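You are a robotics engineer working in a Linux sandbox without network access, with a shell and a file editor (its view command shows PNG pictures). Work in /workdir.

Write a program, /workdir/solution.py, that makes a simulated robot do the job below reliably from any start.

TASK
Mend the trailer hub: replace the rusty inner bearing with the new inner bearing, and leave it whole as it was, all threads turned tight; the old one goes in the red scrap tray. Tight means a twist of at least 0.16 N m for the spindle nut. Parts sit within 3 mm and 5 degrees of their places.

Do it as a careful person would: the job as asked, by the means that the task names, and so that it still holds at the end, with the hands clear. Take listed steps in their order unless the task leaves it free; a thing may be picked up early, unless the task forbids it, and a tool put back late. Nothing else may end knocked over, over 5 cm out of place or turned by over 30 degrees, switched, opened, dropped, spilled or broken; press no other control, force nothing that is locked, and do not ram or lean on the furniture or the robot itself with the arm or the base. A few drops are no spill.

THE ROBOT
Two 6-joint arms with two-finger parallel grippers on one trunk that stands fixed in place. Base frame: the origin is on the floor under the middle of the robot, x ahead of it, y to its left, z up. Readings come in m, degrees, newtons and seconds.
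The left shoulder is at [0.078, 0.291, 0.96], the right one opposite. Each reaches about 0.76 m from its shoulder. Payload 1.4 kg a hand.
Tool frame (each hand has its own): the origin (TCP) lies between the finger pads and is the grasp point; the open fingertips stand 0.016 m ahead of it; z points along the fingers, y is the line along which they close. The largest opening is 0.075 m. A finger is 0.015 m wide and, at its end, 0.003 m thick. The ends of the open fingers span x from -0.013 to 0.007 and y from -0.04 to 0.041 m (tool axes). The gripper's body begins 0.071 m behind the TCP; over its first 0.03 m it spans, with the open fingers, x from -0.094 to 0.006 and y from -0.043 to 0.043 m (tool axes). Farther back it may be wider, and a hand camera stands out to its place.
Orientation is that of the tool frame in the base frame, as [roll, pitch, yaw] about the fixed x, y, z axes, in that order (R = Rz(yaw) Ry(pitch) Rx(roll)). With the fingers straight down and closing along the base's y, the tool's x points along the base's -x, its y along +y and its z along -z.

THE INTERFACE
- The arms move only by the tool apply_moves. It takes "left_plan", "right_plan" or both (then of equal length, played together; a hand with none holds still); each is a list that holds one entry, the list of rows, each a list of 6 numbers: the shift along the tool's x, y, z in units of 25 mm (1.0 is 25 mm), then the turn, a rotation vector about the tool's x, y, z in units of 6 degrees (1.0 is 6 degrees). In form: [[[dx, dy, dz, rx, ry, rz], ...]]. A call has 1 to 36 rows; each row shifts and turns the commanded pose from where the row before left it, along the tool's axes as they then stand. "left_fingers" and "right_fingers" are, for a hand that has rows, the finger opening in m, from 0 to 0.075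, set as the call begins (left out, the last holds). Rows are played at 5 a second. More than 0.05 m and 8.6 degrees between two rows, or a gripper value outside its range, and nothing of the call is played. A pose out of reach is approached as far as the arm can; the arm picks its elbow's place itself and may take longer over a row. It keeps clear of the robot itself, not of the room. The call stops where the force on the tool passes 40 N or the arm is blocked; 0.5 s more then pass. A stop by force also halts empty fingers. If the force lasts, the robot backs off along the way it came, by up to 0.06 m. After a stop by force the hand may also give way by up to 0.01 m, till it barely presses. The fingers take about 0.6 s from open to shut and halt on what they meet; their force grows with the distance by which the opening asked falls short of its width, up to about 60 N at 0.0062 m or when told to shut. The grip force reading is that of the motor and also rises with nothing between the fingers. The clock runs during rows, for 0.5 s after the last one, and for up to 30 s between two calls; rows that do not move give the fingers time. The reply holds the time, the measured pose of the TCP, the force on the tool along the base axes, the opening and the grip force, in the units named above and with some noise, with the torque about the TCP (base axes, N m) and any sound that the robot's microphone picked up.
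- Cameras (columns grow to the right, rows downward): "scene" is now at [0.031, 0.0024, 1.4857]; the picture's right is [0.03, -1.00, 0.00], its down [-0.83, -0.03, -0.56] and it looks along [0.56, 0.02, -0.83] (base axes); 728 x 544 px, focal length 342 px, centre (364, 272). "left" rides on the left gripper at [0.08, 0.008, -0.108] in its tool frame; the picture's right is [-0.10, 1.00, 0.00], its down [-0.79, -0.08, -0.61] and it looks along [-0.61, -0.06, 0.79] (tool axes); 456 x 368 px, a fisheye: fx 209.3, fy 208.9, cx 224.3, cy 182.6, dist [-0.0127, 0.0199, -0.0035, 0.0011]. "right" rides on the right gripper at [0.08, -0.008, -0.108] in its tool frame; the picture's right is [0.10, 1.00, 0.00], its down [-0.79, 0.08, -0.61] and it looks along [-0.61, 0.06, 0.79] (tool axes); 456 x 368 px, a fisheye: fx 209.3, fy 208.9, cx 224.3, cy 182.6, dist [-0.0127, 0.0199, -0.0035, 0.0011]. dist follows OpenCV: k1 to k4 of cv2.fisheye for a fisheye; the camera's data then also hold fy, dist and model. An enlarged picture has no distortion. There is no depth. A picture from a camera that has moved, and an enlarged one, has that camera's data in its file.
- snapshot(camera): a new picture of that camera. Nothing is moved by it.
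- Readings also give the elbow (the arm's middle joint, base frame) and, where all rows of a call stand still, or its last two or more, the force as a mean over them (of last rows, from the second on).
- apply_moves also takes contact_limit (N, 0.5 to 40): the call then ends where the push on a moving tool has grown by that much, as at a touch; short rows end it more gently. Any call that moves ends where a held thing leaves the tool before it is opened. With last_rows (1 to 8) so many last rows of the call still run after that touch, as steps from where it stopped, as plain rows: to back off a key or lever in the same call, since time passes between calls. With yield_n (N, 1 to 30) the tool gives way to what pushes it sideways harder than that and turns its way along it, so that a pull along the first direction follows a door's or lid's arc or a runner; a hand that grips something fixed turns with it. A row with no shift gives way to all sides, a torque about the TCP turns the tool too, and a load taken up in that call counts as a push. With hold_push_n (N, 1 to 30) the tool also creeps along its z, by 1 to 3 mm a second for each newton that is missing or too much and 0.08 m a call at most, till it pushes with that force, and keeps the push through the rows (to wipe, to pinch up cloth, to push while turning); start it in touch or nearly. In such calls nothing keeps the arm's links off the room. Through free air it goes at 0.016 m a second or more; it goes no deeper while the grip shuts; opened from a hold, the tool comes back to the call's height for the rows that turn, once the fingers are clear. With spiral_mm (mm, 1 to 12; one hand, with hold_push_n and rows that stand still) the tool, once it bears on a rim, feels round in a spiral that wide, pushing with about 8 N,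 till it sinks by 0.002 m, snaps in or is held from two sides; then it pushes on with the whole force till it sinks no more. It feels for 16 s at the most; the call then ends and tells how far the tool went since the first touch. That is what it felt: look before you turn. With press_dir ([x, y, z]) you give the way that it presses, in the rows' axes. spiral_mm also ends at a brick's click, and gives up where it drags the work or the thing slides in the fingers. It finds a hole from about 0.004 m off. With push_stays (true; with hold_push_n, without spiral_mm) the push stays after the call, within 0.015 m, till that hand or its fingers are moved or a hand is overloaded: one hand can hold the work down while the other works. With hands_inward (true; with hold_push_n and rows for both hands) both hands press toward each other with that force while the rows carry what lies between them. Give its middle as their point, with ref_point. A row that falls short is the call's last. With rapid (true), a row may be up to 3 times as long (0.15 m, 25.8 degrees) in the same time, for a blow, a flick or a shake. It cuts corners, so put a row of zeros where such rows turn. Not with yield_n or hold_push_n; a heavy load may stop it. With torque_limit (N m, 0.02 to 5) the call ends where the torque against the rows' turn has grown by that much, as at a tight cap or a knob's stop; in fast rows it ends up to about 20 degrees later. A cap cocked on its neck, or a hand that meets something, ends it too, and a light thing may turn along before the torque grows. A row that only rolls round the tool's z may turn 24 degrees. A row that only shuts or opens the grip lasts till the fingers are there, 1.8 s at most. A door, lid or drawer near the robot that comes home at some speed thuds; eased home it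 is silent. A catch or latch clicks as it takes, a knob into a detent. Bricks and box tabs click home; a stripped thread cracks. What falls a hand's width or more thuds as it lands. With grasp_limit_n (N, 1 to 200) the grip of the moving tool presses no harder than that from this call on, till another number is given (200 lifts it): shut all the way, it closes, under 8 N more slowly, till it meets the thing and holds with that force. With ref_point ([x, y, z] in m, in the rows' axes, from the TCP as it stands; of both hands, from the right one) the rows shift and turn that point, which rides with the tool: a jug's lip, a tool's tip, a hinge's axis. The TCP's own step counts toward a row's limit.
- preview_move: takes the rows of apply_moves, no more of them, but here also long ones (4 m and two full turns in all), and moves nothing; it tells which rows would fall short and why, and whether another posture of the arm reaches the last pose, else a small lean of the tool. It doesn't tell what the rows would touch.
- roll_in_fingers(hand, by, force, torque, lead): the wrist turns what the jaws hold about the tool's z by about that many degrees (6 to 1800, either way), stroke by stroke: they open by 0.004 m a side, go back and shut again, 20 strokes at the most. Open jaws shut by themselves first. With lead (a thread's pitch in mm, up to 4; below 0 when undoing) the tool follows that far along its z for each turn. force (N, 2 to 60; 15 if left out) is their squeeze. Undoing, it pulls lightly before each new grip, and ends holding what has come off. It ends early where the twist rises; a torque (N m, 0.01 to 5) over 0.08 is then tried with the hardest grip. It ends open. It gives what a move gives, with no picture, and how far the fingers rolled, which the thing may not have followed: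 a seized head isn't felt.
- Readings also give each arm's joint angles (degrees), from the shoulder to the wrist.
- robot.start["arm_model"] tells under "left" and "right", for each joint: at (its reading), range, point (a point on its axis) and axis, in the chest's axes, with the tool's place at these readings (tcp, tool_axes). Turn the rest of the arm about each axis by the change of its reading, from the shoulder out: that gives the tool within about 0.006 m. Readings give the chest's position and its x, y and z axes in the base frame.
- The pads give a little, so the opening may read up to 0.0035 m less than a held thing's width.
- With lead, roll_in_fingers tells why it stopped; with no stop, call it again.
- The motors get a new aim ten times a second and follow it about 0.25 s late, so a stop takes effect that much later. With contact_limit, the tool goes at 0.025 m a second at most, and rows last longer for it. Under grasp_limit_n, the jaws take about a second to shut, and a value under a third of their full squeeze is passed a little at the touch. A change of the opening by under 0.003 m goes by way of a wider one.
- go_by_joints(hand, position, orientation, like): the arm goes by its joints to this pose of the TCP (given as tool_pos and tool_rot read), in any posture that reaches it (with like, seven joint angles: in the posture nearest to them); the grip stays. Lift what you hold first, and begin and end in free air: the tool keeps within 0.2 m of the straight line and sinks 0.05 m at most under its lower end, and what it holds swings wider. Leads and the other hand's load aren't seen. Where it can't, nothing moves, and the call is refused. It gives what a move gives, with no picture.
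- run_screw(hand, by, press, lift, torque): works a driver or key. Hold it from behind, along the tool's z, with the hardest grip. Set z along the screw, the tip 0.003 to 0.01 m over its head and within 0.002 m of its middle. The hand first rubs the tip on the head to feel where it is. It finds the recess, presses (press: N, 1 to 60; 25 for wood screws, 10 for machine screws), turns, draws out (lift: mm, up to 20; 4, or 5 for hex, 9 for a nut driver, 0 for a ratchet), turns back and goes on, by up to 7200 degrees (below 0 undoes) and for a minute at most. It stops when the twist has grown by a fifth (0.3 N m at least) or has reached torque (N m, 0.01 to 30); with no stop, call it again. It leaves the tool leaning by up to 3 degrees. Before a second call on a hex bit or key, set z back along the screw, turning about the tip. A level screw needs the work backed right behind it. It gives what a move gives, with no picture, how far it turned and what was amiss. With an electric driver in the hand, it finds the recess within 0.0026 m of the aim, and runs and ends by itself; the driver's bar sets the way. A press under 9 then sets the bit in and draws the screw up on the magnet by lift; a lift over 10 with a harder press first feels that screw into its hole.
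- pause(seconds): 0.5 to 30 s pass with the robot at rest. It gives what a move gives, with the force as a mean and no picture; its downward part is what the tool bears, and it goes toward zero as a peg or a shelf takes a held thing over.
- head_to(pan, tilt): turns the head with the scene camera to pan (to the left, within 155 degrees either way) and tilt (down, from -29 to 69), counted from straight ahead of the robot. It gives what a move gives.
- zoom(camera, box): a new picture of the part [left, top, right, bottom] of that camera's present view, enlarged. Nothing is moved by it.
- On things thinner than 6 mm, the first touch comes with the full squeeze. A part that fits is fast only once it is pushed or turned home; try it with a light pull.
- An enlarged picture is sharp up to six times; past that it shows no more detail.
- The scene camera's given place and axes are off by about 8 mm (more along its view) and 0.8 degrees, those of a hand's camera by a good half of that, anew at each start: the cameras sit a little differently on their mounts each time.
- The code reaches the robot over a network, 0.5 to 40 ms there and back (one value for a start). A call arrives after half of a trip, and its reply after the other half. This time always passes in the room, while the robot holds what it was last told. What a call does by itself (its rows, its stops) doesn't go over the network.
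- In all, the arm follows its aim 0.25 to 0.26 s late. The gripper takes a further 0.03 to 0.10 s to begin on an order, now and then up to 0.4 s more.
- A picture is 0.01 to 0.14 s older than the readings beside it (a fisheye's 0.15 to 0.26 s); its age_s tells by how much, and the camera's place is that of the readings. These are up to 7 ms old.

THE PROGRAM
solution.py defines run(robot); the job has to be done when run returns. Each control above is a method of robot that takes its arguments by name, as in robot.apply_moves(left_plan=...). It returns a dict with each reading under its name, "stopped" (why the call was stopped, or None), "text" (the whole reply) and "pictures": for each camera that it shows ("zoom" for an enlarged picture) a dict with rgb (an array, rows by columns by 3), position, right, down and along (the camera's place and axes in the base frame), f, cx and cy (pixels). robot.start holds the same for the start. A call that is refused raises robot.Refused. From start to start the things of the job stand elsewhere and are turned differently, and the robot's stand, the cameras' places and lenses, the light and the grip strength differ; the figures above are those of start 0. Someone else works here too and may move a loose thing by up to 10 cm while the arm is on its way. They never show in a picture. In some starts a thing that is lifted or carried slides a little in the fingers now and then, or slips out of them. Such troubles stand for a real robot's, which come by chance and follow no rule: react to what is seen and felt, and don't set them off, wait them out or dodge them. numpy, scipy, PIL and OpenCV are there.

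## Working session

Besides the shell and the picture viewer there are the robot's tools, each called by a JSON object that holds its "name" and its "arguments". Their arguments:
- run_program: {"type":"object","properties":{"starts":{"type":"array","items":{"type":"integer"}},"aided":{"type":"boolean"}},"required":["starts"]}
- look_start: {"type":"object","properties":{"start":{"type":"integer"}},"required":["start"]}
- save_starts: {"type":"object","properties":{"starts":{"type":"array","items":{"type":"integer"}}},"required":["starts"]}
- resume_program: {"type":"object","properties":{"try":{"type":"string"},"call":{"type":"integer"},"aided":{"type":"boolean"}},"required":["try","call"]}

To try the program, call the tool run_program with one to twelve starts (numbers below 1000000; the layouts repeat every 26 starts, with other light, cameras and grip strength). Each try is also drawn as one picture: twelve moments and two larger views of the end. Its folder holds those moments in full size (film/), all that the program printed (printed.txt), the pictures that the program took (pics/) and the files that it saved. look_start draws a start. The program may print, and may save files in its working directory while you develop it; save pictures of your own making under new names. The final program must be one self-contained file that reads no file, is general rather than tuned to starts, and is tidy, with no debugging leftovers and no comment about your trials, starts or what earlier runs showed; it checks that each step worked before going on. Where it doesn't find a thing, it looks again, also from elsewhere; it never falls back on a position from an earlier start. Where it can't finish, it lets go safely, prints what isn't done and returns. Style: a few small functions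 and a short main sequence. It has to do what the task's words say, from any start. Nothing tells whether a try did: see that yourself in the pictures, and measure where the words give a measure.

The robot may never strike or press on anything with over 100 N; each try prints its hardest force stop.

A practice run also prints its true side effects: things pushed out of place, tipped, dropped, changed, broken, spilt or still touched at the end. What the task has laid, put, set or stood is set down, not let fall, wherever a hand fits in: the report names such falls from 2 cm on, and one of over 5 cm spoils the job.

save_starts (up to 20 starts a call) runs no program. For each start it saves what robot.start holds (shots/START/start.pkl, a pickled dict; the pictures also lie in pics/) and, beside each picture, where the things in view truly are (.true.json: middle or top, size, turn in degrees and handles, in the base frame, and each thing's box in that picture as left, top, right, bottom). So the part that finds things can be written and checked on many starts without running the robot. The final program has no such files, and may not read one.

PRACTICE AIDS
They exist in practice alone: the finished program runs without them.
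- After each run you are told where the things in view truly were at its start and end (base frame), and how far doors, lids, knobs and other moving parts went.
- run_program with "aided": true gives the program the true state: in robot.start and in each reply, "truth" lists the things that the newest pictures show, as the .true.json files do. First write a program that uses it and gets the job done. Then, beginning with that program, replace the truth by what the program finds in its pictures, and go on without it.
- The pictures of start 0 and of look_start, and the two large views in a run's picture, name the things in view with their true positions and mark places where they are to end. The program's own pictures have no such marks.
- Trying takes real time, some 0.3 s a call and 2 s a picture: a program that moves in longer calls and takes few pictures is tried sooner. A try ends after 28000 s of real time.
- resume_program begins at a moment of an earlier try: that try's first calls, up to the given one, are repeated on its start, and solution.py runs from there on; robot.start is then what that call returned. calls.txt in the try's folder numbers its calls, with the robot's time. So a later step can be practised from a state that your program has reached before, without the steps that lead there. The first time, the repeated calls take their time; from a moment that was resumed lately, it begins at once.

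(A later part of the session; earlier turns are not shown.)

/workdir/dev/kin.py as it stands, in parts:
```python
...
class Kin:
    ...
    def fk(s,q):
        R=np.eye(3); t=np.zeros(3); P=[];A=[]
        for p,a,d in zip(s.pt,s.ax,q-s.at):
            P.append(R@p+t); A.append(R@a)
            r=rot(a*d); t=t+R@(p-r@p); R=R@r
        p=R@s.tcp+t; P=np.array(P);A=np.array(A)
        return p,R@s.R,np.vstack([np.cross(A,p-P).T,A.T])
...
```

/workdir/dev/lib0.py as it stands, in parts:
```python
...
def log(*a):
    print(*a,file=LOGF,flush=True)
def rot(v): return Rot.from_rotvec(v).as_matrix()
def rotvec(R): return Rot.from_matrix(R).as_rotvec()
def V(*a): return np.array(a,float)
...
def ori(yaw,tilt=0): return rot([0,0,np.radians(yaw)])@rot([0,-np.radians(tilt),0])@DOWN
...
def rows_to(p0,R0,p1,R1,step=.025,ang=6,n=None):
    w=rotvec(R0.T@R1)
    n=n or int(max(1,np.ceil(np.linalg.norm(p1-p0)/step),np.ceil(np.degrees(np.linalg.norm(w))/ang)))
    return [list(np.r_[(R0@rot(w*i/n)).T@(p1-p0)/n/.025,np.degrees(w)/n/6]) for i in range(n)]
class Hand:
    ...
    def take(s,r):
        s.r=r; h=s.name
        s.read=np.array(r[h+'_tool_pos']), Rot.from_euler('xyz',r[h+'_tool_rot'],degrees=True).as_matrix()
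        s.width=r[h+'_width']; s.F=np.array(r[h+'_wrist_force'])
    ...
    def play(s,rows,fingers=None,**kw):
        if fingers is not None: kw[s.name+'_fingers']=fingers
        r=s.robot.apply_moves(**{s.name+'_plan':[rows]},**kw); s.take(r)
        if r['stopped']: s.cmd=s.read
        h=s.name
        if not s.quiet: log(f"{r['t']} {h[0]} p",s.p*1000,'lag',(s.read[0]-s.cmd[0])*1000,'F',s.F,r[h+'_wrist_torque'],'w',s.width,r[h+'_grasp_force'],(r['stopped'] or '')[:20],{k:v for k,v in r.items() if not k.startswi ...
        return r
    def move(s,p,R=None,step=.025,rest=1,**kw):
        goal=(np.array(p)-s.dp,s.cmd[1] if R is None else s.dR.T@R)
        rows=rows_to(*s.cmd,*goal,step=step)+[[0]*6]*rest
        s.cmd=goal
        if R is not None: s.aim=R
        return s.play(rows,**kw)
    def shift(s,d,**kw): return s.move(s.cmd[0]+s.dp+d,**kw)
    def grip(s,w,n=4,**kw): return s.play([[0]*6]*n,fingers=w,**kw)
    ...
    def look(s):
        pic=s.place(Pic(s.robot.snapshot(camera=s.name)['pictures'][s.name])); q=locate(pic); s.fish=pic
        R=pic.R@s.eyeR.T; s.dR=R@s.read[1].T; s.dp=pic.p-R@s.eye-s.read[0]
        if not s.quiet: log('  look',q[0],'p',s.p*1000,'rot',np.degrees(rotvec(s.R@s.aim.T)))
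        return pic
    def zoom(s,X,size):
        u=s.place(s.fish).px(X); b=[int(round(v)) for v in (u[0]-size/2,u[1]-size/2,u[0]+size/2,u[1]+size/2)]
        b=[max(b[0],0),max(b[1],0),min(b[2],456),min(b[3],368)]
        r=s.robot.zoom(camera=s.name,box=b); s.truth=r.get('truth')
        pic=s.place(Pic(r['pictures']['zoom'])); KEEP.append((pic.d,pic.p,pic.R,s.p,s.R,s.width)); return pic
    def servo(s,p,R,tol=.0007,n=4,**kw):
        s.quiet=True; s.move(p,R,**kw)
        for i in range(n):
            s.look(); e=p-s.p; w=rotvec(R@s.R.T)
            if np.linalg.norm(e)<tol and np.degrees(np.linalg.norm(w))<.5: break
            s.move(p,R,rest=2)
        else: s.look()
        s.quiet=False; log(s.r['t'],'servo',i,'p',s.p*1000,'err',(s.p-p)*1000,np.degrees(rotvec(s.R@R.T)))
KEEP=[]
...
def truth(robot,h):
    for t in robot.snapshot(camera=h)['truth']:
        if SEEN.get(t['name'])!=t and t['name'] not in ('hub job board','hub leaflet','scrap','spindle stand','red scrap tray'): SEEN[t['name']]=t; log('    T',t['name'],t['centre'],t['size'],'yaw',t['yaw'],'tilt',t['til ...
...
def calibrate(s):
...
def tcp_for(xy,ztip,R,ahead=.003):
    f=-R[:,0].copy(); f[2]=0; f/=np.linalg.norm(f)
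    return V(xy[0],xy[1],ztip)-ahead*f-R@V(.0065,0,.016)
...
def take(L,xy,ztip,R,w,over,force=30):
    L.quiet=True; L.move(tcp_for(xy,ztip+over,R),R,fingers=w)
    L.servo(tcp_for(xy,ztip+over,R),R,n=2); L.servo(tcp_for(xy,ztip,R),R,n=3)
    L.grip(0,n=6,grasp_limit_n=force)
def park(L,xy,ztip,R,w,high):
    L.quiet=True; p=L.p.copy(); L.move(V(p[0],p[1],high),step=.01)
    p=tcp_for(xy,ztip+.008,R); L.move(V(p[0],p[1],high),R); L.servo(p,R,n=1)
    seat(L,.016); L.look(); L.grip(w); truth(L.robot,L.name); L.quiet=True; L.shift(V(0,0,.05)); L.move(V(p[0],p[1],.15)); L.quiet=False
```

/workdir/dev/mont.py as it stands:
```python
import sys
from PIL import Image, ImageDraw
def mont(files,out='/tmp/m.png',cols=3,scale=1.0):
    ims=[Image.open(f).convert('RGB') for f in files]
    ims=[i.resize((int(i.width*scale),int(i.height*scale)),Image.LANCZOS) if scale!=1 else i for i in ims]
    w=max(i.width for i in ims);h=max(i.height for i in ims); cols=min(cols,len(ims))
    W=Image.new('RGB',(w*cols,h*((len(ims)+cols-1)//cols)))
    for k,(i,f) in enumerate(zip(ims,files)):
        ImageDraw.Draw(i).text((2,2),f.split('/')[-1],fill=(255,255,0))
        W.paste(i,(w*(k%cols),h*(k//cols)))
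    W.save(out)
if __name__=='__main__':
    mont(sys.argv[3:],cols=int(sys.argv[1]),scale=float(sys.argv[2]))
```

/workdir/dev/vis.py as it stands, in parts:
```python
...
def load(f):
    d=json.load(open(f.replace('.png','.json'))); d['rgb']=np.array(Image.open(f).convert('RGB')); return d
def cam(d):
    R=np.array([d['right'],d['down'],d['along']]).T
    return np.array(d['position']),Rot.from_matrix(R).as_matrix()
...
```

```bash
cd /workdir; R=$(ls -d runs/* | tail -1); cat $R/log.txt
```

```text
plain [ 0.2  1.1 -0.4] [ 0.2  1.1 -0.2] [ 0.2  1.1 -0.1] [ 0.2  1.1 -0.1] [ 0.3  1.1 -0.1] [0.1 0.1 0.2]
plain [0.6 0.  0.8] [0.6 0.  0.8] [0.6 0.1 0.7] [0.6 0.1 0.7] [0.6 0.1 0.7] [-0.   0.1  0. ]
plain [1.1 1.3 1.3] [0.9 1.1 1.1] [0.9 1.2 1. ] [0.9 1.2 1. ] [0.9 1.2 0.9] [-0.   0.1  0.2]
plain [ 0.7 -0.4  0.4] [ 0.7 -0.4  0.4] [ 0.7 -0.4  0.4] [ 0.8 -0.4  0.4] [ 0.8 -0.4  0.4] [-0.3 -0.4 -0.5]
plain [-0.3  0.2 -0.1] [-0.2  0.2  0. ] [-0.2  0.2  0. ] [-0.2  0.2  0. ] [-0.2  0.2  0. ] [-0.1 -0.   0.3]
gain1 [-0.9  1.   1.3] [0.5 0.4 0.2] [ 0.1 -0.6  0.1] [ 0.4 -0.5 -0.2] [-0.7  0.  -2.1] [-0.   0.2  0.1]
gain1 [-0.6 -0.8 -1.5] [ 0.9 -0.4  1.8] [-0.7  0.8 -1.6] [ 0.3 -0.2  0.3] [ 0.3 -0.2  0.4] [-0.  -0.1  0. ]
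gain1 [-0.8  0.7 -0.7] [ 0.6 -0.5 -0.1] [-0.1  0.1 -0.8] [-0.1 -0.4  0.2] [-0.1  0.1  0.4] [-0.  -0.1 -0.3]
gain1 [-0.6  1.   0.5] [ 0.9 -1.   0.5] [-1.1  0.4 -1.8] [ 0.7 -0.1  2.2] [-0.1  0.2 -0.2] [-0.   0.1  0.3]
gain1 [-0.2 -0.6 -1.8] [-0.3  0.2 -0.6] [ 1.2 -0.7  2.8] [-0.2  0.  -0.8] [-0.6 -0.3 -0.6] [-0.   0.3  0.1]
gain.5 [-0.1  0.6  0.6] [1.4 0.  0.3] [ 0.5  0.6 -1. ] [-0.3 -0.1 -0.9] [-0.3 -0.1 -0.9] [0.1 0.  0.2]
gain.5 [ 2.4 -0.2  2.4] [-1.4  0.5 -3.3] [-0.3 -0.3 -0.4] [ 0.3 -0.5  1.2] [ 0.6 -0.4  0.4] [ 0.1 -0.2  0. ]
gain.5 [ 0.2 -0.2 -1.2] [ 0.2 -0.2 -1.2] [ 0.4  0.3 -0.6] [-0.2  0.   0.6] [0.  0.5 0.9] [ 0.   0.2 -0.1]
gain.5 [-0.4  1.3  0.3] [0.9 0.5 1.3] [-0.9  0.6 -1.4] [0.4 0.1 0. ] [0.4 0.1 0. ] [-0.1  0.1  0.3]
gain.5 [-0.8  0.4 -0.6] [-0.2  0.3  0. ] [-0.2  0.2  0.1] [-0.2  0.2  0.1] [ 1.4 -0.4 -0.2] [-0.1 -0.1 -0. ]
rest8 [-0.3 -0.3 -1.4] [-0.4 -0.3 -1.4] [-0.4 -0.2 -1.4] [-0.4 -0.2 -1.4] [-0.5 -0.2 -1.4] [ 0.3  0.2 -0.2]
rest8 [-0.5 -0.1 -1.2] [-0.6  0.  -1.4] [-0.6  0.  -1.4] [-0.6  0.1 -1.4] [-0.6  0.1 -1.4] [-0.   0.1  0.4]
rest8 [ 1.   0.1 -0.3] [-0.3  0.8 -1.7] [-0.4  0.8 -1.7] [-0.4  0.9 -1.8] [-0.4  0.9 -1.8] [0.2 0.5 0.2]
rest8 [-0.3  0.6 -2.7] [-0.2  0.3 -2.2] [-0.3  0.2 -2. ] [-0.3  0.2 -1.9] [-0.2  0.2 -1.7] [ 0.   0.4 -0.2]
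rest8 [-0.2  0.6 -0.7] [-0.3  0.6 -0.7] [-0.3  0.6 -0.8] [-0.4  0.6 -0.8] [-0.4  0.6 -0.8] [-0.   0.3  0.3]
down 0.01 [0.  0.9 0.2] [ 0.   0.4 -0.5] [-0.7  0.7 -1. ] [-0.7  0.3 -0.1]
down 0.002 [-0.1  0.1  0.9] [-0.2  0.5  0. ] [0.  0.5 1.4] [0.6 0.1 2.2]
down 0.0005 [-0.7  1.2 -0.2] [-1.9  1.2 -0.8] [-2.1  0.9 -0.3] [-1.9  1.   0.1]
186.2 l p [-100.7  196.7   32.2] lag [0. 0. 0.] F [ 0.2  0.3 -1.3] [-0.03, 0.0, 0.01] w 0.0201 0.0 stopped in row 3 (le 
  look [37, 92] p [-101.3  196.6   31.8] rot [ 1.5  2.2 -4.1]
187.6 l p [-101.2  196.8   31.3] lag [0.1 0.2 1.5] F [ 0.  -0.5  0.3] [0.01, 0.04, -0.03] w 0.0201 0.1  
189.0 l p [-101.2  196.6   29.3] lag [0.1 0.  1.5] F [0.5 0.2 1. ] [-0.05, 0.02, 0.01] w 0.0201 0.0  
190.3 l p [-101.2  196.7   27.8] lag [0.1 0.1 2. ] F [0.4 0.1 0.6] [0.0, 0.01, -0.03] w 0.0201 0.0  
191.7 l p [-101.3  196.    25.5] lag [ 0.  -0.6  1.7] F [-0.1 -0.6  1.1] [0.01, -0.01, 0.0] w 0.0201 0.2  
193.0 l p [-101.   196.4   23.2] lag [ 0.3 -0.2  1.4] F [-0.7  0.5  0.7] [-0.01, -0.01, -0.05] w 0.0201 0.0  
194.3 l p [-101.1  196.5   21.7] lag [ 0.2 -0.1  1.9] F [0.3 0.3 1.2] [-0.01, 0.03, 0.0] w 0.0201 0.0  
195.7 l p [-101.6  195.8   18.7] lag [-0.3 -0.8  0.9] F [-1.7  0.2  1.1] [0.0, 0.03, -0.02] w 0.0201 0.0  
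  look [30, 85] p [-101.3  196.2   19. ] rot [ 1.5  2.1 -4.2]
[0.4378, 0.3148, 0.7741] [0.02, 0.27, 0.61]
200.6 l p [-100.7  196.7   21.3] lag [ 0.3 -0.3 -0.8] F [-0.4  0.5 -1. ] [-0.02, 0.0, -0.02] w 0.0201 0.0  
201.9 l p [-100.8  197.    26. ] lag [ 0.2  0.  -0.1] F [-0.6  0.5 -1. ] [0.01, -0.03, 0.01] w 0.0201 0.0  
203.3 l p [-100.7  197.    29.4] lag [ 0.3  0.  -0.7] F [ 0.   0.1 -0.6] [0.0, 0.02, -0.03] w 0.0201 0.0  
204.6 l p [-100.6  196.5   33.7] lag [ 0.4 -0.5 -0.4] F [ 0.2  0.4 -1.2] [0.02, 0.0, 0.01] w 0.0201 0.0  
205.9 l p [-100.8  196.5   38.6] lag [ 0.2 -0.5  0.5] F [ 1.2  0.1 -1. ] [-0.02, -0.01, 0.04] w 0.0201 0.0  
```

```bash
cd /workdir; cat > /tmp/t.py <<'EOF'
import sys,pickle; sys.path.insert(0,'/workdir/dev')
from vis import *
from scipy.optimize import least_squares
np.set_printoptions(precision=2,suppress=True,linewidth=200)
for run in ['005_start0','005_start1','005_start5']:
    L=pickle.load(open(f'runs/{run}/log2.pkl','rb')); k=Kin(L['start'],'left')
    D=[];prev=L['start']['left_joint angles']; sg=np.zeros(6)
    for e in L['log']:
        if 'pose' not in e: continue
        q=np.radians(np.array(e['r']['left_joint angles'])[J]); dq=np.array(e['r']['left_joint angles'])[J]-np.array(prev)[J]; prev=e['r']['left_joint angles']
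        sg=np.clip(sg+dq/.13,-1,1)
        p,R,Jm=k.fk(q); p0=cam(e['fish']); tp=np.array(e['r']['left_tool_pos']); dR=e['pose'][1]@p0[1].T
        D.append((Jm,R,e['pose'][0]+dR@(tp-p0[0])-tp,rotvec(dR),sg.copy(),Jm[2]))
    for model in ['off','off+back','off+back+base','off+back+base+grav']:
        A=[];b=[]
        for Jm,R,dp,dr,sg,g in D:
            T=np.zeros((6,6));T[:3,:3]=R;T[3:,3:]=R
            cols=[Jm,T]
            if 'back' in model: cols.append(Jm*sg)
            if 'base' in model:
                B=np.eye(6); cols.append(B)
            if 'grav' in model: cols.append((Jm*g)[:,1:4])
            W=np.diag([1000]*3+[57.3*4]*3)
            A.append(W@np.hstack(cols)); b.append(W@np.r_[dp,dr])
        A=np.vstack(A);b=np.concatenate(b); x=np.linalg.solve(A.T@A+np.eye(A.shape[1])*100,A.T@b); r=(A@x-b).reshape(-1,6)
        print(run,model,'rms mm',r[:,:3].std(0),'deg',r[:,3:].std(0)/4,'off',np.degrees(x[:6]),'back',np.degrees(x[12:18]))
EOF
python3 /tmp/t.py
```

```text
005_start0 off rms mm [1.28 1.11 1.39] deg [0.26 0.24 0.14] off [ 0.31  1.93 -1.83  1.77  0.65 -2.15] back []
005_start0 off+back rms mm [1.17 0.89 1.31] deg [0.25 0.23 0.13] off [ 0.3   1.99 -1.92  1.84  0.66 -2.16] back [-0.09 -0.08 -0.05 -0.07  0.03 -0.02]
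005_start0 off+back+base rms mm [0.73 0.75 0.89] deg [0.22 0.21 0.1 ] off [ 0.94  0.24 -0.47  2.31  0.3  -2.2 ] back [-0.09 -0.04 -0.02 -0.03  0.02 -0.03]
005_start0 off+back+base+grav rms mm [0.77 0.78 0.76] deg [0.17 0.23 0.1 ] off [ 1.    1.73 -0.62  2.61  0.16 -2.27] back [-0.09 -0.04 -0.04 -0.03 -0.   -0.04]
005_start1 off rms mm [1.25 1.34 0.85] deg [0.27 0.28 0.23] off [ 0.06 -0.87  1.64 -1.5  -0.72 -1.66] back []
005_start1 off+back rms mm [1.19 1.17 0.88] deg [0.27 0.28 0.22] off [ 0.05 -0.88  1.66 -1.52 -0.72 -1.66] back [-0.08 -0.02 -0.06 -0.07  0.01 -0.05]
005_start1 off+back+base rms mm [0.73 0.92 0.84] deg [0.16 0.22 0.16] off [-0.34  0.55 -0.85 -0.03 -1.63 -1.89] back [-0.1  -0.03 -0.01 -0.03 -0.02 -0.07]
005_start1 off+back+base+grav rms mm [0.77 0.93 0.73] deg [0.13 0.21 0.16] off [-0.28  2.23 -1.31  0.09 -1.79 -1.94] back [-0.1  -0.02 -0.02 -0.03 -0.04 -0.07]
005_start5 off rms mm [1.17 1.33 0.68] deg [0.24 0.16 0.22] off [ 0.22 -0.65  1.3  -1.    0.28 -0.7 ] back []
005_start5 off+back rms mm [1.14 1.3  0.66] deg [0.25 0.15 0.21] off [ 0.22 -0.64  1.29 -1.01  0.27 -0.7 ] back [-0.04 -0.05 -0.04 -0.02 -0.   -0.05]
005_start5 off+back+base rms mm [0.58 0.8  0.66] deg [0.17 0.15 0.17] off [ 0.16  0.88 -1.3   0.34 -0.32 -0.69] back [-0.07 -0.05  0.01 -0.01 -0.01 -0.05]
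005_start5 off+back+base+grav rms mm [0.59 0.81 0.47] deg [0.13 0.15 0.17] off [ 0.22  2.88 -1.82  0.6  -0.44 -0.77] back [-0.08 -0.05 -0.01 -0.01 -0.03 -0.06]
```

```bash
cd /workdir
cat >> dev/lib0.py <<'EOF'
O=V(0,0)
class Swing:
    def __init__(s,L,lo,hi,z,tilt):
        s.L,s.lo,s.hi,s.tilt=L,lo,hi,tilt; s.a=np.linspace(lo,hi,5); C=[]
        for a in s.a:
            L.quiet=True; R=ori(a,tilt); L.move(tcp_for(O,z,R),R); L.look(); C.append(np.r_[L.dp,rotvec(L.dR)])
        s.fit=np.polyfit(s.a,C,2); log('swing',*[(c[:3]-C[0][:3])*1000 for c in C])
    def pose(s,a,z):
        c=np.polyval(s.fit,a); R=ori(a,s.tilt); s.L.dp,s.L.dR=c[:3],rot(c[3:])
        return tcp_for(O,z,R)-c[:3],rot(c[3:]).T@R
    def turn(s,a0,a1,z0,z1,per=8,**kw):
        L=s.L; n=int(np.ceil(abs(a1-a0)/per)) or 1; rows=[]
        for i in range(1,n+1):
            g=s.pose(a0+(a1-a0)*i/n,z0+(z1-z0)*i/n); rows+=rows_to(*L.cmd,*g,ang=8.5); L.cmd=g
        L.aim=ori(a1,s.tilt)
        return L.play(rows+[[0]*6],**kw)
def start(robot):
    c=[np.array(t['centre']) for t in robot.snapshot(camera='scene')['truth'] if t['name']=='spindle stand'][0]; c[2]=.749
    L,Rh=Hand(robot,'left',c),Hand(robot,'right',c)
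    L.quiet=Rh.quiet=True
    return c,L,Rh
def nut(robot):
    return [(t['foot_top_z'][0],t['centre'][2],t['yaw'],t['tilt']) for t in robot.snapshot(camera='left')['truth'] if t['name']=='spindle nut']
EOF
cat > dev/exp7.py <<'EOF'
def run(robot):
    c,L,Rh=start(robot)
    Rh.move(V(.33,-.25,.95)-c,ori(20,10))
    L.move(V(-.06,.22,.10),ori(0,10))
    calibrate(L)
    R=ori(0,22)
    L.move(V(-.06,.2,.17),R)
    take(L,O,.098,R,.075,.04)
    park(L,V(.03,.29),.031,R,.075,.18)
    take(L,O,.106,R,.045,.02)
    park(L,V(-.14,.27),.002,R,.045,.15)
    L.quiet=True; L.move(tcp_for(O,.12,R),R)
    S=Swing(L,-90,30,.118,25)
    z=.094; S.turn(30,-90,.118,.118); S.turn(-90,-90,.118,z)
    for k in range(30):
        L.quiet=True; L.grip(0,n=1,grasp_limit_n=20); w=L.width; L.quiet=k%4!=0 and k<20
        S.turn(-90,30,z,z+.002/3); z+=.002/3
        n=nut(robot)
        if k%2==0 or k>18: log(k,w,n)
        if n and n[0][0]>.855:
            L.quiet=False; L.shift(V(0,0,.008),step=.002,contact_limit=5); log(nut(robot))
            if not L.r['stopped']: break
        L.quiet=True; L.grip(.045,n=1); S.turn(30,-90,z,z)
    L.shift(V(0,0,.015)); L.look(); L.zoom(V(0,0,.1),100); L.zoom(L.p,100)
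    pickle.dump(KEEP,open('keep.pkl','wb'))
EOF
cat dev/lib0.py dev/exp7.py > solution.py
```

```text
(no output)
```

{"name": "run_program", "arguments": {"starts": [0], "aided": true}}

```text
start 0: the program ran to its end; ended at 443 s after 232 calls; force stops 1, the hardest at 40 N; side effects: none; picture: runs/011_start0/film.png
truly, at the start (base frame, m): new inner bearing middle [0.492, -0.052, 0.758], turned 95.0 degrees; four stud aluminum hub middle [0.54, 0.115, 0.805], turned -90.0 degrees; tall dust cap middle [0.54, 0.115, 0.843], turned -90.0 degrees; scrap top [0.435, -0.175, 0.753], turned -90.0 degrees; red scrap tray middle [0.435, -0.175, 0.761], turned -90.0 degrees; hub job board middle [0.505, 0.115, 0.748], turned -90.0 degrees; spindle stand middle [0.54, 0.115, 0.805], turned -90.0 degrees
truly, at the end (base frame, m): new inner bearing middle [0.495, -0.052, 0.758], turned 95.0 degrees; four stud aluminum hub middle [0.544, 0.114, 0.805], turned -91.0 degrees; tall dust cap middle [0.544, 0.114, 0.843], turned -92.0 degrees; scrap top [0.438, -0.175, 0.753], turned -90.0 degrees; spindle stand middle [0.544, 0.115, 0.805], turned -90.0 degrees; hub job board middle [0.508, 0.115, 0.748], turned -90.0 degrees; red scrap tray middle [0.438, -0.175, 0.761], turned -90.0 degrees; hub leaflet middle [0.846, 0.059, 0.873], turned -90.0 degrees
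```

```bash
cd /workdir; R=$(ls -d runs/* | tail -1); tail -n +14 $R/log.txt; tail -3 $R/calls.txt; python3 dev/mont.py 3 1 $(ls $R/pics/*zoom.png | tail -2)
```

```text
50.9 l p [ 12.7  -1.5 143.7] lag [0. 0. 0.] F [ 4.5 -2.2  4.1] [0.08, 0.04, 0.06] w 0.0 0.0 stopped in row 2 (le {'stops so far': '1, the hardest at 40 N'}
58.2 servo 0 p [-150.6  270.9   26.6] err [-7.7  0.9 -0.7] [-0.2  1.6  0.2]
60.6 l p [-149.   271.4   15.7] lag [0. 0. 0.] F [-0.5  0.4  3. ] [-0.06, 0.06, 0.02] w 0.0 0.0 stopped in row 9 (le {'stops so far': '1, the hardest at 40 N'}
  look [40, 113] p [-148.6  271.2   16.1] rot [-0.1  1.4 -0. ]
62.4 l p [-147.   273.9   16.8] lag [1.6 2.7 0.7] F [-0.4  0.7  0.6] [0.05, 0.0, 0.0] w 0.0453 0.0  {'stops so far': '1, the hardest at 40 N'}
    T four stud aluminum hub [0.54, 0.115, 0.805] [0.132, 0.132, 0.066] yaw -90.0 tilt 0 [0.772, 0.838]
    T tall dust cap [0.54, 0.115, 0.843] [0.055, 0.055, 0.054] yaw -91.0 tilt 0 [0.816, 0.87]
swing [0. 0. 0.] [-4.1  4.9  0.9] [-4.1  5.9  0.5] [-6.6  5.8  0.3] [-7.8  3.   3.3]
92.7 l p [ -1.6 -10.2 131.6] lag [ 1.7 -8.3 19.7] F [-6.3 -3.  27.2] [0.03, 0.15, -0.07] w 0.0 21.4  {'stops so far': '1, the hardest at 40 N'}
0 0.0 []
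2 0.0 []
141.8 l p [ -2.8  -9.5 134.5] lag [ 0.5 -7.6 20. ] F [-7.6 -1.4 26.1] [0.02, 0.17, 0.0] w 0.0 43.3  {'stops so far': '1, the hardest at 40 N'}
4 0.0 []
6 0.0 []
189.8 l p [ -3.7  -6.9 137. ] lag [-0.4 -5.  19.8] F [-7.6 -1.2 26. ] [0.02, 0.15, -0.02] w 0.0 46.3  {'stops so far': '1, the hardest at 40 N'}
8 0.0 []
10 0.0 []
237.1 l p [ -4.4  -3.2 139. ] lag [-1.1 -1.3 19.1] F [-6.6 -0.8 23.1] [0.08, 0.15, -0.02] w 0.0 41.7  {'stops so far': '1, the hardest at 40 N'}
12 0.0 []
14 0.0 []
284.0 l p [  5.  -10.3 140.5] lag [ 8.3 -8.4 18. ] F [-4.7 -0.2 14.6] [-0.02, 0.04, -0.02] w 0.0 3.1  {'stops so far': '1, the hardest at 40 N'}
16 0.0 []
18 0.0 []
19 0.0 []
331.1 l p [  1.4  -5.6 141.4] lag [ 4.7 -3.7 16.2] F [-2.   0.1 11.4] [0.02, 0.01, 0.0] w 0.0003 0.1  {'stops so far': '1, the hardest at 40 N'}
20 0.0006 []
342.9 l p [ -6.5   0.1 140.5] lag [-3.2  2.  14.6] F [-5.6  1.2 13.9] [0.0, 0.04, -0.02] w 0.0 29.1  {'stops so far': '1, the hardest at 40 N'}
21 0.0 []
354.5 l p [ -3.3  -7.7 141.7] lag [ 0.  -5.8 15.2] F [-4.5 -0.4 11. ] [0.01, 0.07, -0.07] w 0.0 28.4  {'stops so far': '1, the hardest at 40 N'}
22 0.0 []
366.3 l p [ -7.3   0.8 141.3] lag [-4.   2.7 14.1] F [-4.3  1.1 10.6] [-0.01, 0.07, -0.03] w 0.0 0.1  {'stops so far': '1, the hardest at 40 N'}
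23 0.0003 []
378.1 l p [ -6.9  -6.5 141.7] lag [-3.6 -4.6 13.8] F [-4.9  0.6 10. ] [-0.01, 0.07, -0.04] w 0.0 6.6  {'stops so far': '1, the hardest at 40 N'}
24 0.0 []
389.9 l p [ -7.3   2.  141.5] lag [-4.   3.9 13. ] F [-3.5  1.6  9.4] [0.02, 0.04, -0.02] w 0.0 0.0  {'stops so far': '1, the hardest at 40 N'}
25 0.0 []
401.6 l p [ -8.    0.1 141.7] lag [-4.7  2.  12.5] F [-3.7  1.4  8.2] [0.0, 0.04, -0.02] w 0.0 8.8  {'stops so far': '1, the hardest at 40 N'}
26 0.0 []
413.6 l p [ -8.1   1.  142.1] lag [-4.8  2.9 12.2] F [-2.3  1.8  7. ] [-0.02, 0.04, -0.02] w 0.0 30.2  {'stops so far': '1, the hardest at 40 N'}
27 0.0 []
425.4 l p [ -8.7   2.2 142.5] lag [-5.4  4.1 12. ] F [-4.   2.1  5.7] [0.02, 0.03, 0.0] w 0.0 45.8  {'stops so far': '1, the hardest at 40 N'}
28 0.0 []
437.0 l p [ -9.4   2.5 142.2] lag [-6.1  4.4 11. ] F [-3.7  2.2  5.8] [0.02, 0.0, 0.0] w 0.0 46.0  {'stops so far': '1, the hardest at 40 N'}
29 0.0 []
230 442.9 s snapshot
231 443.0 s zoom
232 443.0 s zoom
```

View /tmp/m.png

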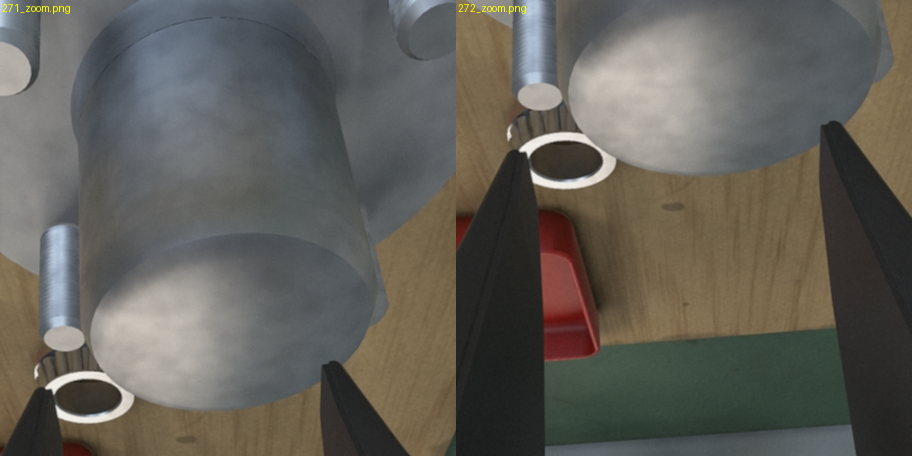

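```bash
cd /workdir; R=$(ls -d runs/* | tail -1); head -13 $R/log.txt | cut -c1-170; python3 dev/mont.py 4 .6 $(ls $R/pics/*zoom.png | head -2) $(ls $R/pics/*left.png | sed -n 2,3p)
```

```text
calib left [-1.8 -7.5  3.6] [-0.1  0.   0.3]
14.6 servo 1 p [ -2.9   0.2 155.2] err [ 0.1  0.2 -0.1] [ 0.2 -0.3  0.1]
19.6 servo 2 p [ -2.6   1.4 115.1] err [ 0.4  1.4 -0.1] [ 0.3 -0.1  0.3]
22.2 l p [ -2.5   0.5 114.6] lag [ 0.4  0.4 -0.6] F [-0.1  0.3  0. ] [0.06, 0.0, -0.03] w 0.0543 29.0  
30.4 servo 0 p [ 27.4 287.3  54.8] err [ 0.4 -2.7 -1.5] [-0.5  0.1 -0.1]
32.5 l p [ 28.1 287.2  46.6] lag [0. 0. 0.] F [1.3 0.4 0.1] [-0.01, 0.02, -0.02] w 0.0 27.0 stopped in row 7 (le 
  look [27, 78] p [ 29.  287.5  46.6] rot [-0.4  0.   0.1]
34.3 l p [ 29.7 288.4  47.5] lag [0.7 0.9 0.9] F [-0.7  0.2 -0.9] [-0.03, 0.0, -0.02] w 0.0747 0.0  
    T new inner bearing [0.492, -0.052, 0.758] [0.045, 0.045, 0.018] yaw 95.0 tilt 0 [0.749, 0.767]
    T four stud aluminum hub [0.539, 0.116, 0.805] [0.132, 0.132, 0.066] yaw -90.0 tilt 0 [0.772, 0.838]
    T tall dust cap [0.539, 0.116, 0.844] [0.055, 0.055, 0.054] yaw -91.0 tilt 0 [0.817, 0.871]
43.5 servo 1 p [ -0.4   0.9 144.1] err [2.6 0.9 0.8] [ 0.5 -0.3 -0.1]
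48.2 servo 2 p [  0.    0.5 138.3] err [ 3.   0.5 15. ] [-0.1 -1.4 -0. ]
```

View /tmp/m.png

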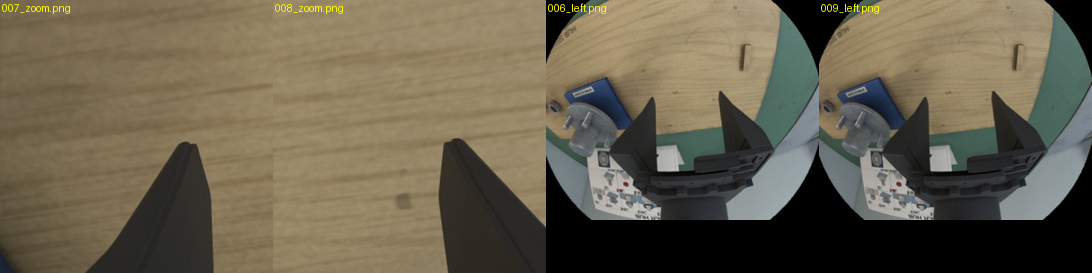

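```bash
cd /workdir; R=$(ls -d runs/* | tail -1); sed -n 18,32p $R/calls.txt | cut -c1-200
cat > dev/exp8.py <<'EOF'
def run(robot):
    c,L,Rh=start(robot)
    Rh.move(V(.33,-.25,.95)-c,ori(20,10))
    L.move(V(-.06,.22,.10),ori(0,10))
    calibrate(L)
    R=ori(0,22)
    L.move(V(-.06,.2,.17),R)
    take(L,O,.098,R,.075,.04)
    p=L.p.copy(); r=L.move(V(p[0],p[1],.18),step=.01); log(r['text']); truth(robot,'left')
EOF
cat dev/lib0.py dev/exp8.py > solution.py
```

```text
18 15.9 s snapshot
19 17.1 s apply_moves
20 17.1 s snapshot
21 18.4 s apply_moves
22 18.4 s snapshot
23 19.6 s apply_moves
24 19.6 s snapshot
25 22.2 s apply_moves
26 24.3 s apply_moves
27 27.4 s apply_moves
28 29.2 s apply_moves
29 29.2 s snapshot
30 30.4 s apply_moves
31 30.4 s snapshot
32 32.5 s apply_moves
```

{"name": "run_program", "arguments": {"starts": [0], "aided": true}}

```text
start 0: the program ran to its end; ended at 24 s after 25 calls; force stops 0; side effects: hb cap is still touched; picture: runs/012_start0/film.png
truly, at the start (base frame, m): new inner bearing middle [0.492, -0.052, 0.758], turned 95.0 degrees; four stud aluminum hub middle [0.54, 0.115, 0.805], turned -90.0 degrees; tall dust cap middle [0.54, 0.115, 0.843], turned -90.0 degrees; scrap top [0.435, -0.175, 0.753], turned -90.0 degrees; red scrap tray middle [0.435, -0.175, 0.761], turned -90.0 degrees; hub job board middle [0.505, 0.115, 0.748], turned -90.0 degrees; spindle stand middle [0.54, 0.115, 0.805], turned -90.0 degrees
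truly, at the end (base frame, m): new inner bearing middle [0.492, -0.052, 0.758], turned 95.0 degrees; four stud aluminum hub middle [0.539, 0.116, 0.805], turned -90.0 degrees; small outer bearing middle [0.539, 0.115, 0.825], turned -90.0 degrees; gold thrust washer middle [0.539, 0.115, 0.837], turned -90.0 degrees; spindle nut middle [0.54, 0.115, 0.846], turned -90.0 degrees; red nut lock middle [0.54, 0.115, 0.859], turned -90.0 degrees; tall dust cap middle [0.54, 0.115, 0.908], turned -90.0 degrees; scrap top [0.435, -0.175, 0.753], turned -90.0 degrees; spindle stand middle [0.54, 0.115, 0.805], turned -90.0 degrees; hub job board middle [0.505, 0.115, 0.748], turned -90.0 degrees; red scrap tray middle [0.435, -0.175, 0.761], turned -90.0 degrees; hub leaflet middle [0.846, 0.059, 0.873], turned -90.0 degrees
```

```bash
cd /workdir; R=$(ls -d runs/* | tail -1); grep -v "^right\|^chest\|^head" $R/log.txt
```

```text
calib left [-1.8 -7.5  3.6] [-0.1  0.   0.4]
13.6 servo 1 p [ -3.    0.4 155. ] err [-0.   0.4 -0.3] [ 0.1 -0.1 -0.2]
18.5 servo 2 p [ -1.9   0.9 116.5] err [1.  0.9 1.2] [ 0.1 -0.1 -0. ]
21.3 l p [ -2.5   0.4 115.1] lag [ 0.4  0.5 -0.1] F [ 1.2 -0.7  0.5] [0.08, -0.04, -0.01] w 0.0543 29.7  
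23.5 l p [ -2.9  -0.2 179.5] lag [-0.4 -0.6 -0.5] F [-6.1  3.2 -2.4] [0.02, -0.05, -0.01] w 0.0543 29.3  {'heard': 'pop'}
t: 23.5
left_tool_pos: [0.5421, 0.1123, 0.932]
left_tool_rot: [-177.1, 22.8, -174.9]
left_wrist_force: [-6.1, 3.2, -2.4]
left_wrist_torque: [0.02, -0.05, -0.01]
left_width: 0.0543
left_grasp_force: 29.3
left_joint angles: [21.6, 47.5, 0.0, 48.9, 61.8, 97.3, 24.7]
left_elbow: [0.2601, 0.221, 1.1378]
left joints allow a turn about the tool's z of: [140.0, -90.0]
heard: pop
    T new inner bearing [0.492, -0.052, 0.758] [0.045, 0.045, 0.018] yaw 95.0 tilt 0 [0.749, 0.767]
    T four stud aluminum hub [0.539, 0.116, 0.805] [0.132, 0.132, 0.066] yaw -90.0 tilt 0 [0.772, 0.838]
    T small outer bearing [0.539, 0.115, 0.825] [0.041, 0.041, 0.019] yaw -90.0 tilt 0 [0.816, 0.835]
    T gold thrust washer [0.539, 0.115, 0.837] [0.038, 0.038, 0.004] yaw -90.0 tilt 0 [0.835, 0.839]
    T spindle nut [0.54, 0.115, 0.846] [0.035, 0.03, 0.013] yaw -90.0 tilt 0 [0.84, 0.853]
    T red nut lock [0.54, 0.115, 0.859] [0.027, 0.027, 0.012] yaw -90.0 tilt 0 [0.853, 0.865]
    T tall dust cap [0.54, 0.115, 0.908] [0.055, 0.055, 0.054] yaw -90.0 tilt 0 [0.881, 0.935]
```

```bash
cd /workdir; cat > solution.py <<'EOF'
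def run(robot):
    print('\n'.join(l for l in robot.start['text'].split('\n') if not l.startswith(('right','chest','head')))); print(list(robot.start.keys())[-8:])
EOF
python3 dev/mont.py 2 .7 runs/011_start0/film/0[01]*; ls runs/011_start0/pics | sed -n 20,50p | tr '\n' ' '
```

```text
016_left.png 018_left.json 018_left.png 020_left.json 020_left.png 023_left.json 023_left.png 025_left.json 025_left.png 027_left.json 027_left.png 034_left.json 034_left.png 036_left.json 036_left.png 039_left.json 039_left.png 041_left.json 041_left.png 047_left.json 047_left.png 049_left.json 049_left.png 051_left.json 051_left.png 053_left.json 053_left.png 056_left.json 056_left.png 058_left.json 058_left.png 
```

{"name": "resume_program", "arguments": {"try": "011_start0", "call": 26}}

```text
start 0: the program ran to its end; ended at 24 s after 0 calls; force stops 0; side effects: none; picture: runs/013_start0/film.png
truly, at the start (base frame, m): new inner bearing middle [0.492, -0.052, 0.758], turned 95.0 degrees; four stud aluminum hub middle [0.54, 0.115, 0.805], turned -90.0 degrees; tall dust cap middle [0.54, 0.115, 0.843], turned -90.0 degrees; scrap top [0.435, -0.175, 0.753], turned -90.0 degrees; red scrap tray middle [0.435, -0.175, 0.761], turned -90.0 degrees; hub job board middle [0.505, 0.115, 0.748], turned -90.0 degrees; spindle stand middle [0.54, 0.115, 0.805], turned -90.0 degrees
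truly, at the end (base frame, m): new inner bearing middle [0.492, -0.052, 0.758], turned 95.0 degrees; four stud aluminum hub middle [0.539, 0.116, 0.805], turned -90.0 degrees; tall dust cap middle [0.539, 0.116, 0.844], turned -91.0 degrees; scrap top [0.435, -0.175, 0.753], turned -90.0 degrees; spindle stand middle [0.54, 0.115, 0.805], turned -90.0 degrees; hub job board middle [0.505, 0.115, 0.748], turned -90.0 degrees; red scrap tray middle [0.435, -0.175, 0.761], turned -90.0 degrees; hub leaflet middle [0.846, 0.059, 0.873], turned -90.0 degrees
t: 24.3
left_tool_pos: [0.5427, 0.1126, 0.9243]
left_tool_rot: [-177.1, 22.7, -174.6]
left_wrist_force: [-3.6, 1.6, -0.6]
left_wrist_torque: [-0.02, -0.01, -0.03]
left_width: 0.0252
left_grasp_force: 0.1
left_joint angles: [21.6, 47.4, 0.0, 50.7, 60.1, 97.4, 24.9]
left_elbow: [0.2591, 0.2208, 1.139]
left joints allow a turn about the tool's z of: [150.0, -90.0]
heard: pop
stopped in row 8 (left hand): the held thing left the tool; the commanded pose is now the measured one
["left joints allow a turn about the tool's z of", 'chest position', 'chest axes', 'head pan, tilt', 'heard', 'stopped in row 8 (left hand)', 'pictures', 'arm_model']
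```

```bash
cd /workdir
python3 - <<'EOF'
s=open('dev/lib0.py').read()
s=s.replace("        if r['stopped']: s.cmd=s.read\n","        if r['stopped']: s.cmd=s.read\n        if r['stopped'] and 'as much as was asked' not in r['stopped'] and 'torque' not in r['stopped']: log('ABORT',r['t'],r['stopped'],s.p); raise SystemExit\n")
open('dev/lib0.py','w').write(s)
s=open('dev/exp7.py').read()
s=s.replace("w=L.width;","w=L.width; assert w>.028;")
open('dev/exp7.py','w').write(s)
EOF
cat dev/lib0.py dev/exp7.py > solution.py
```

```text
(no output)
```

{"name": "run_program", "arguments": {"starts": [6], "aided": true}}

```text
start 6: the program ran to its end; ended at 288 s after 180 calls; force stops 0; side effects: none; picture: runs/014_start6/film.png
truly, at the start (base frame, m): new inner bearing middle [0.496, -0.043, 0.758], turned 50.0 degrees; four stud aluminum hub middle [0.54, 0.115, 0.805], turned -90.0 degrees; tall dust cap middle [0.54, 0.115, 0.843], turned -90.0 degrees; scrap top [0.435, -0.175, 0.753], turned -90.0 degrees; red scrap tray middle [0.435, -0.175, 0.761], turned -90.0 degrees; hub job board middle [0.505, 0.115, 0.748], turned -90.0 degrees; spindle stand middle [0.54, 0.115, 0.805], turned -90.0 degrees
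truly, at the end (base frame, m): new inner bearing middle [0.496, -0.043, 0.758], turned 50.0 degrees; four stud aluminum hub middle [0.539, 0.115, 0.805], turned -90.0 degrees; small outer bearing middle [0.539, 0.115, 0.825], turned -90.0 degrees; gold thrust washer middle [0.539, 0.115, 0.837], turned -90.0 degrees; spindle nut middle [0.54, 0.115, 0.853], turned 145.0 degrees; red nut lock middle [0.397, 0.385, 0.755], turned -90.0 degrees; tall dust cap middle [0.562, 0.402, 0.776], turned -90.0 degrees; scrap top [0.435, -0.175, 0.753], turned -90.0 degrees; spindle stand middle [0.54, 0.115, 0.805], turned -90.0 degrees; hub job board middle [0.505, 0.115, 0.748], turned -90.0 degrees; red scrap tray middle [0.435, -0.175, 0.761], turned -90.0 degrees; hub leaflet middle [0.807, 0.207, 0.873], turned -85.0 degrees
```

```bash
cd /workdir; R=$(ls -d runs/* | tail -1); tail -n +16 $R/log.txt; tail -3 $R/calls.txt; python3 dev/mont.py 3 1 $(ls $R/pics/*zoom.png | tail -2)
```

```text
50.0 l p [ -2.2   0.2 124.8] lag [ 0.6 -0.4  1.3] F [-1.7  1.3  0.3] [-0.03, -0.05, -0.01] w 0.026 29.3  {'heard': 'pop'}
57.6 servo 0 p [-142.7  274.    25.7] err [ 0.3  4.  -1.5] [-0.2  0.2 -0. ]
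59.9 l p [-141.3  273.4   16. ] lag [0. 0. 0.] F [0.4 0.2 0.9] [-0.02, 0.01, -0.02] w 0.026 29.2 stopped in row 8 (le 
  look [18, 95] p [-141.1  273.4   16.9] rot [-0.1 -0.  -0.1]
61.5 l p [-141.1  273.5   16.9] lag [0.  0.1 0. ] F [ 1.3  0.4 -0.9] [0.01, -0.01, 0.01] w 0.0449 0.0  
    T spindle nut [0.54, 0.115, 0.846] [0.035, 0.03, 0.013] yaw -90.0 tilt 0 [0.84, 0.853]
    T red nut lock [0.397, 0.385, 0.755] [0.027, 0.027, 0.012] yaw -90.0 tilt 0 [0.749, 0.761]
swing [0. 0. 0.] [-1.3  2.9 -0.3] [-6.3  3.  -2. ] [-9.1  2.9 -2.1] [-7.   1.7 -1.9]
89.2 l p [ -1.6  -1.6 110.8] lag [ 1.7  0.3 -1.1] F [-4.5  1.6 -1.2] [0.03, 0.02, -0.02] w 0.0297 19.2  
0 0.0297 [(0.84, 0.847, 29.0, 0)]
2 0.0297 [(0.841, 0.848, -91.0, 0)]
129.3 l p [ -1.   -1.7 113.1] lag [ 2.3  0.2 -1.5] F [ 5.3 -1.4  0.1] [0.05, 0.14, -0.04] w 0.0297 19.7  
4 0.0297 [(0.842, 0.849, 149.0, 0)]
6 0.0297 [(0.843, 0.85, 29.0, 0)]
169.5 l p [ -0.3  -1.6 115.3] lag [ 3.   0.3 -1.9] F [-4.9  4.9 -5. ] [-0.18, -0.04, -0.1] w 0.0297 18.7  
8 0.0297 [(0.844, 0.851, -90.0, 0)]
10 0.0295 [(0.845, 0.852, 150.0, 0)]
209.8 l p [ -0.4  -1.4 121.4] lag [2.9 0.5 1.5] F [-4.6  4.  -0.8] [-0.05, -0.01, -0.05] w 0.0295 17.7  
12 0.0295 [(0.849, 0.856, 30.0, 1)]
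14 0.0295 [(0.849, 0.856, -90.0, 1)]
250.0 l p [  1.1  -1.4 125.7] lag [4.4 0.5 3.1] F [2.6 0.8 0.8] [0.03, 0.02, 0.0] w 0.0293 17.6  
16 0.0293 [(0.849, 0.856, 149.0, 1)]
18 0.0293 [(0.848, 0.855, 30.0, 1)]
19 0.0293 [(0.85, 0.858, 149.0, 2)]
ABORT 288.2 stopped in row 7 (left hand): the held thing left the tool; the commanded pose is now the measured one [-0.  -0.   0.1]
178 284.6 s apply_moves
179 286.4 s apply_moves
180 288.2 s apply_moves
```

View /tmp/m.png

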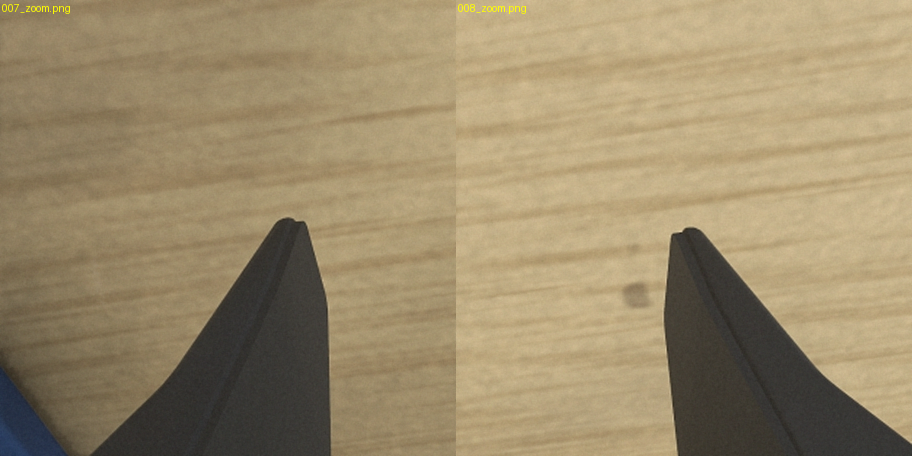

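```bash
cd /workdir
head -1 runs/014_start6/log.txt; grep -n " 209.8 \| 21[01]\.. " runs/014_start6/calls.txt
cat >> dev/lib0.py <<'EOF'
def resume(robot,c,cal):
    L,Rh=Hand(robot,'left',c),Hand(robot,'right',c); L.quiet=Rh.quiet=True
    L.eye=L.eye+np.array(cal[:3])/1000; L.eyeR=rot(np.radians(cal[3:]))@L.eyeR; L.look()
    return L,Rh
def side(Rh,X,size=110):
    Rh.quiet=True; Rh.look(); Rh.zoom(X,size)
def save(): pickle.dump(KEEP,open('keep.pkl','wb'))
EOF
```

```text
calib left [ 1.6 -2.9 -5.1] [ 0.3 -0.  -0.4]
140:140 209.8 s apply_moves
142:142 210.8 s apply_moves
```

```bash
cd /workdir; cat > dev/exp9.py <<'EOF'
def run(robot):
    L,Rh=resume(robot,V(.54,.115,.749),[1.6,-2.9,-5.1,.3,0,-.4])
    def stage(name,ztip,w,xy,zpark,R,lift,ahead=.003,force=30,exp=None):
        L.quiet=True; L.move(tcp_for(O,.125,R),R,fingers=w); L.servo(tcp_for(O,.125,R),R,n=1); L.zoom(V(0,0,ztip-.005),130)
        for k in range(4):
            L.servo(tcp_for(O,ztip,R,ahead),R,n=2); L.grip(0,n=1,grasp_limit_n=force)
            if abs(L.width-exp)<.0015: break
            ztip+=.001 if L.width>exp else -.0015; L.grip(w,n=1)
        L.look(); p=L.p.copy(); L.quiet=False; L.move(V(p[0],p[1],p[2]+lift),step=.005); L.look(); L.zoom(L.p-V(0,0,.02),130); truth(robot,'left')
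        if xy is not None:
            park(L,xy,zpark,R,w,L.p[2]); L.quiet=True; L.move(tcp_for(xy,zpark+.04,R),R); L.look(); L.zoom(V(*xy,zpark),130);  L.move(tcp_for(xy,.125,R),R)
        save()
    L.quiet=True; L.shift(V(0,0,.03))
    R=ori(0,22)
    stage('nut',.099,.045,V(-.14,.20),.0025,ori(-30,22),.03,exp=.0297)
    stage('washer',.0868,.052,V(-.14,.13),.001,R,.04,ahead=.001,exp=.0378)
    stage('outer',.078,.055,V(-.14,.06),.011,R,.06,exp=.0405)
    L.move(tcp_for(O,.125,R),R,fingers=.068); L.servo(tcp_for(O,.125,R),R,n=1); L.zoom(V(0,0,.07),130); L.zoom(V(0,0,.07),220)
    save()
EOF
cat dev/lib0.py dev/exp9.py > solution.py
```

```text
(no output)
```

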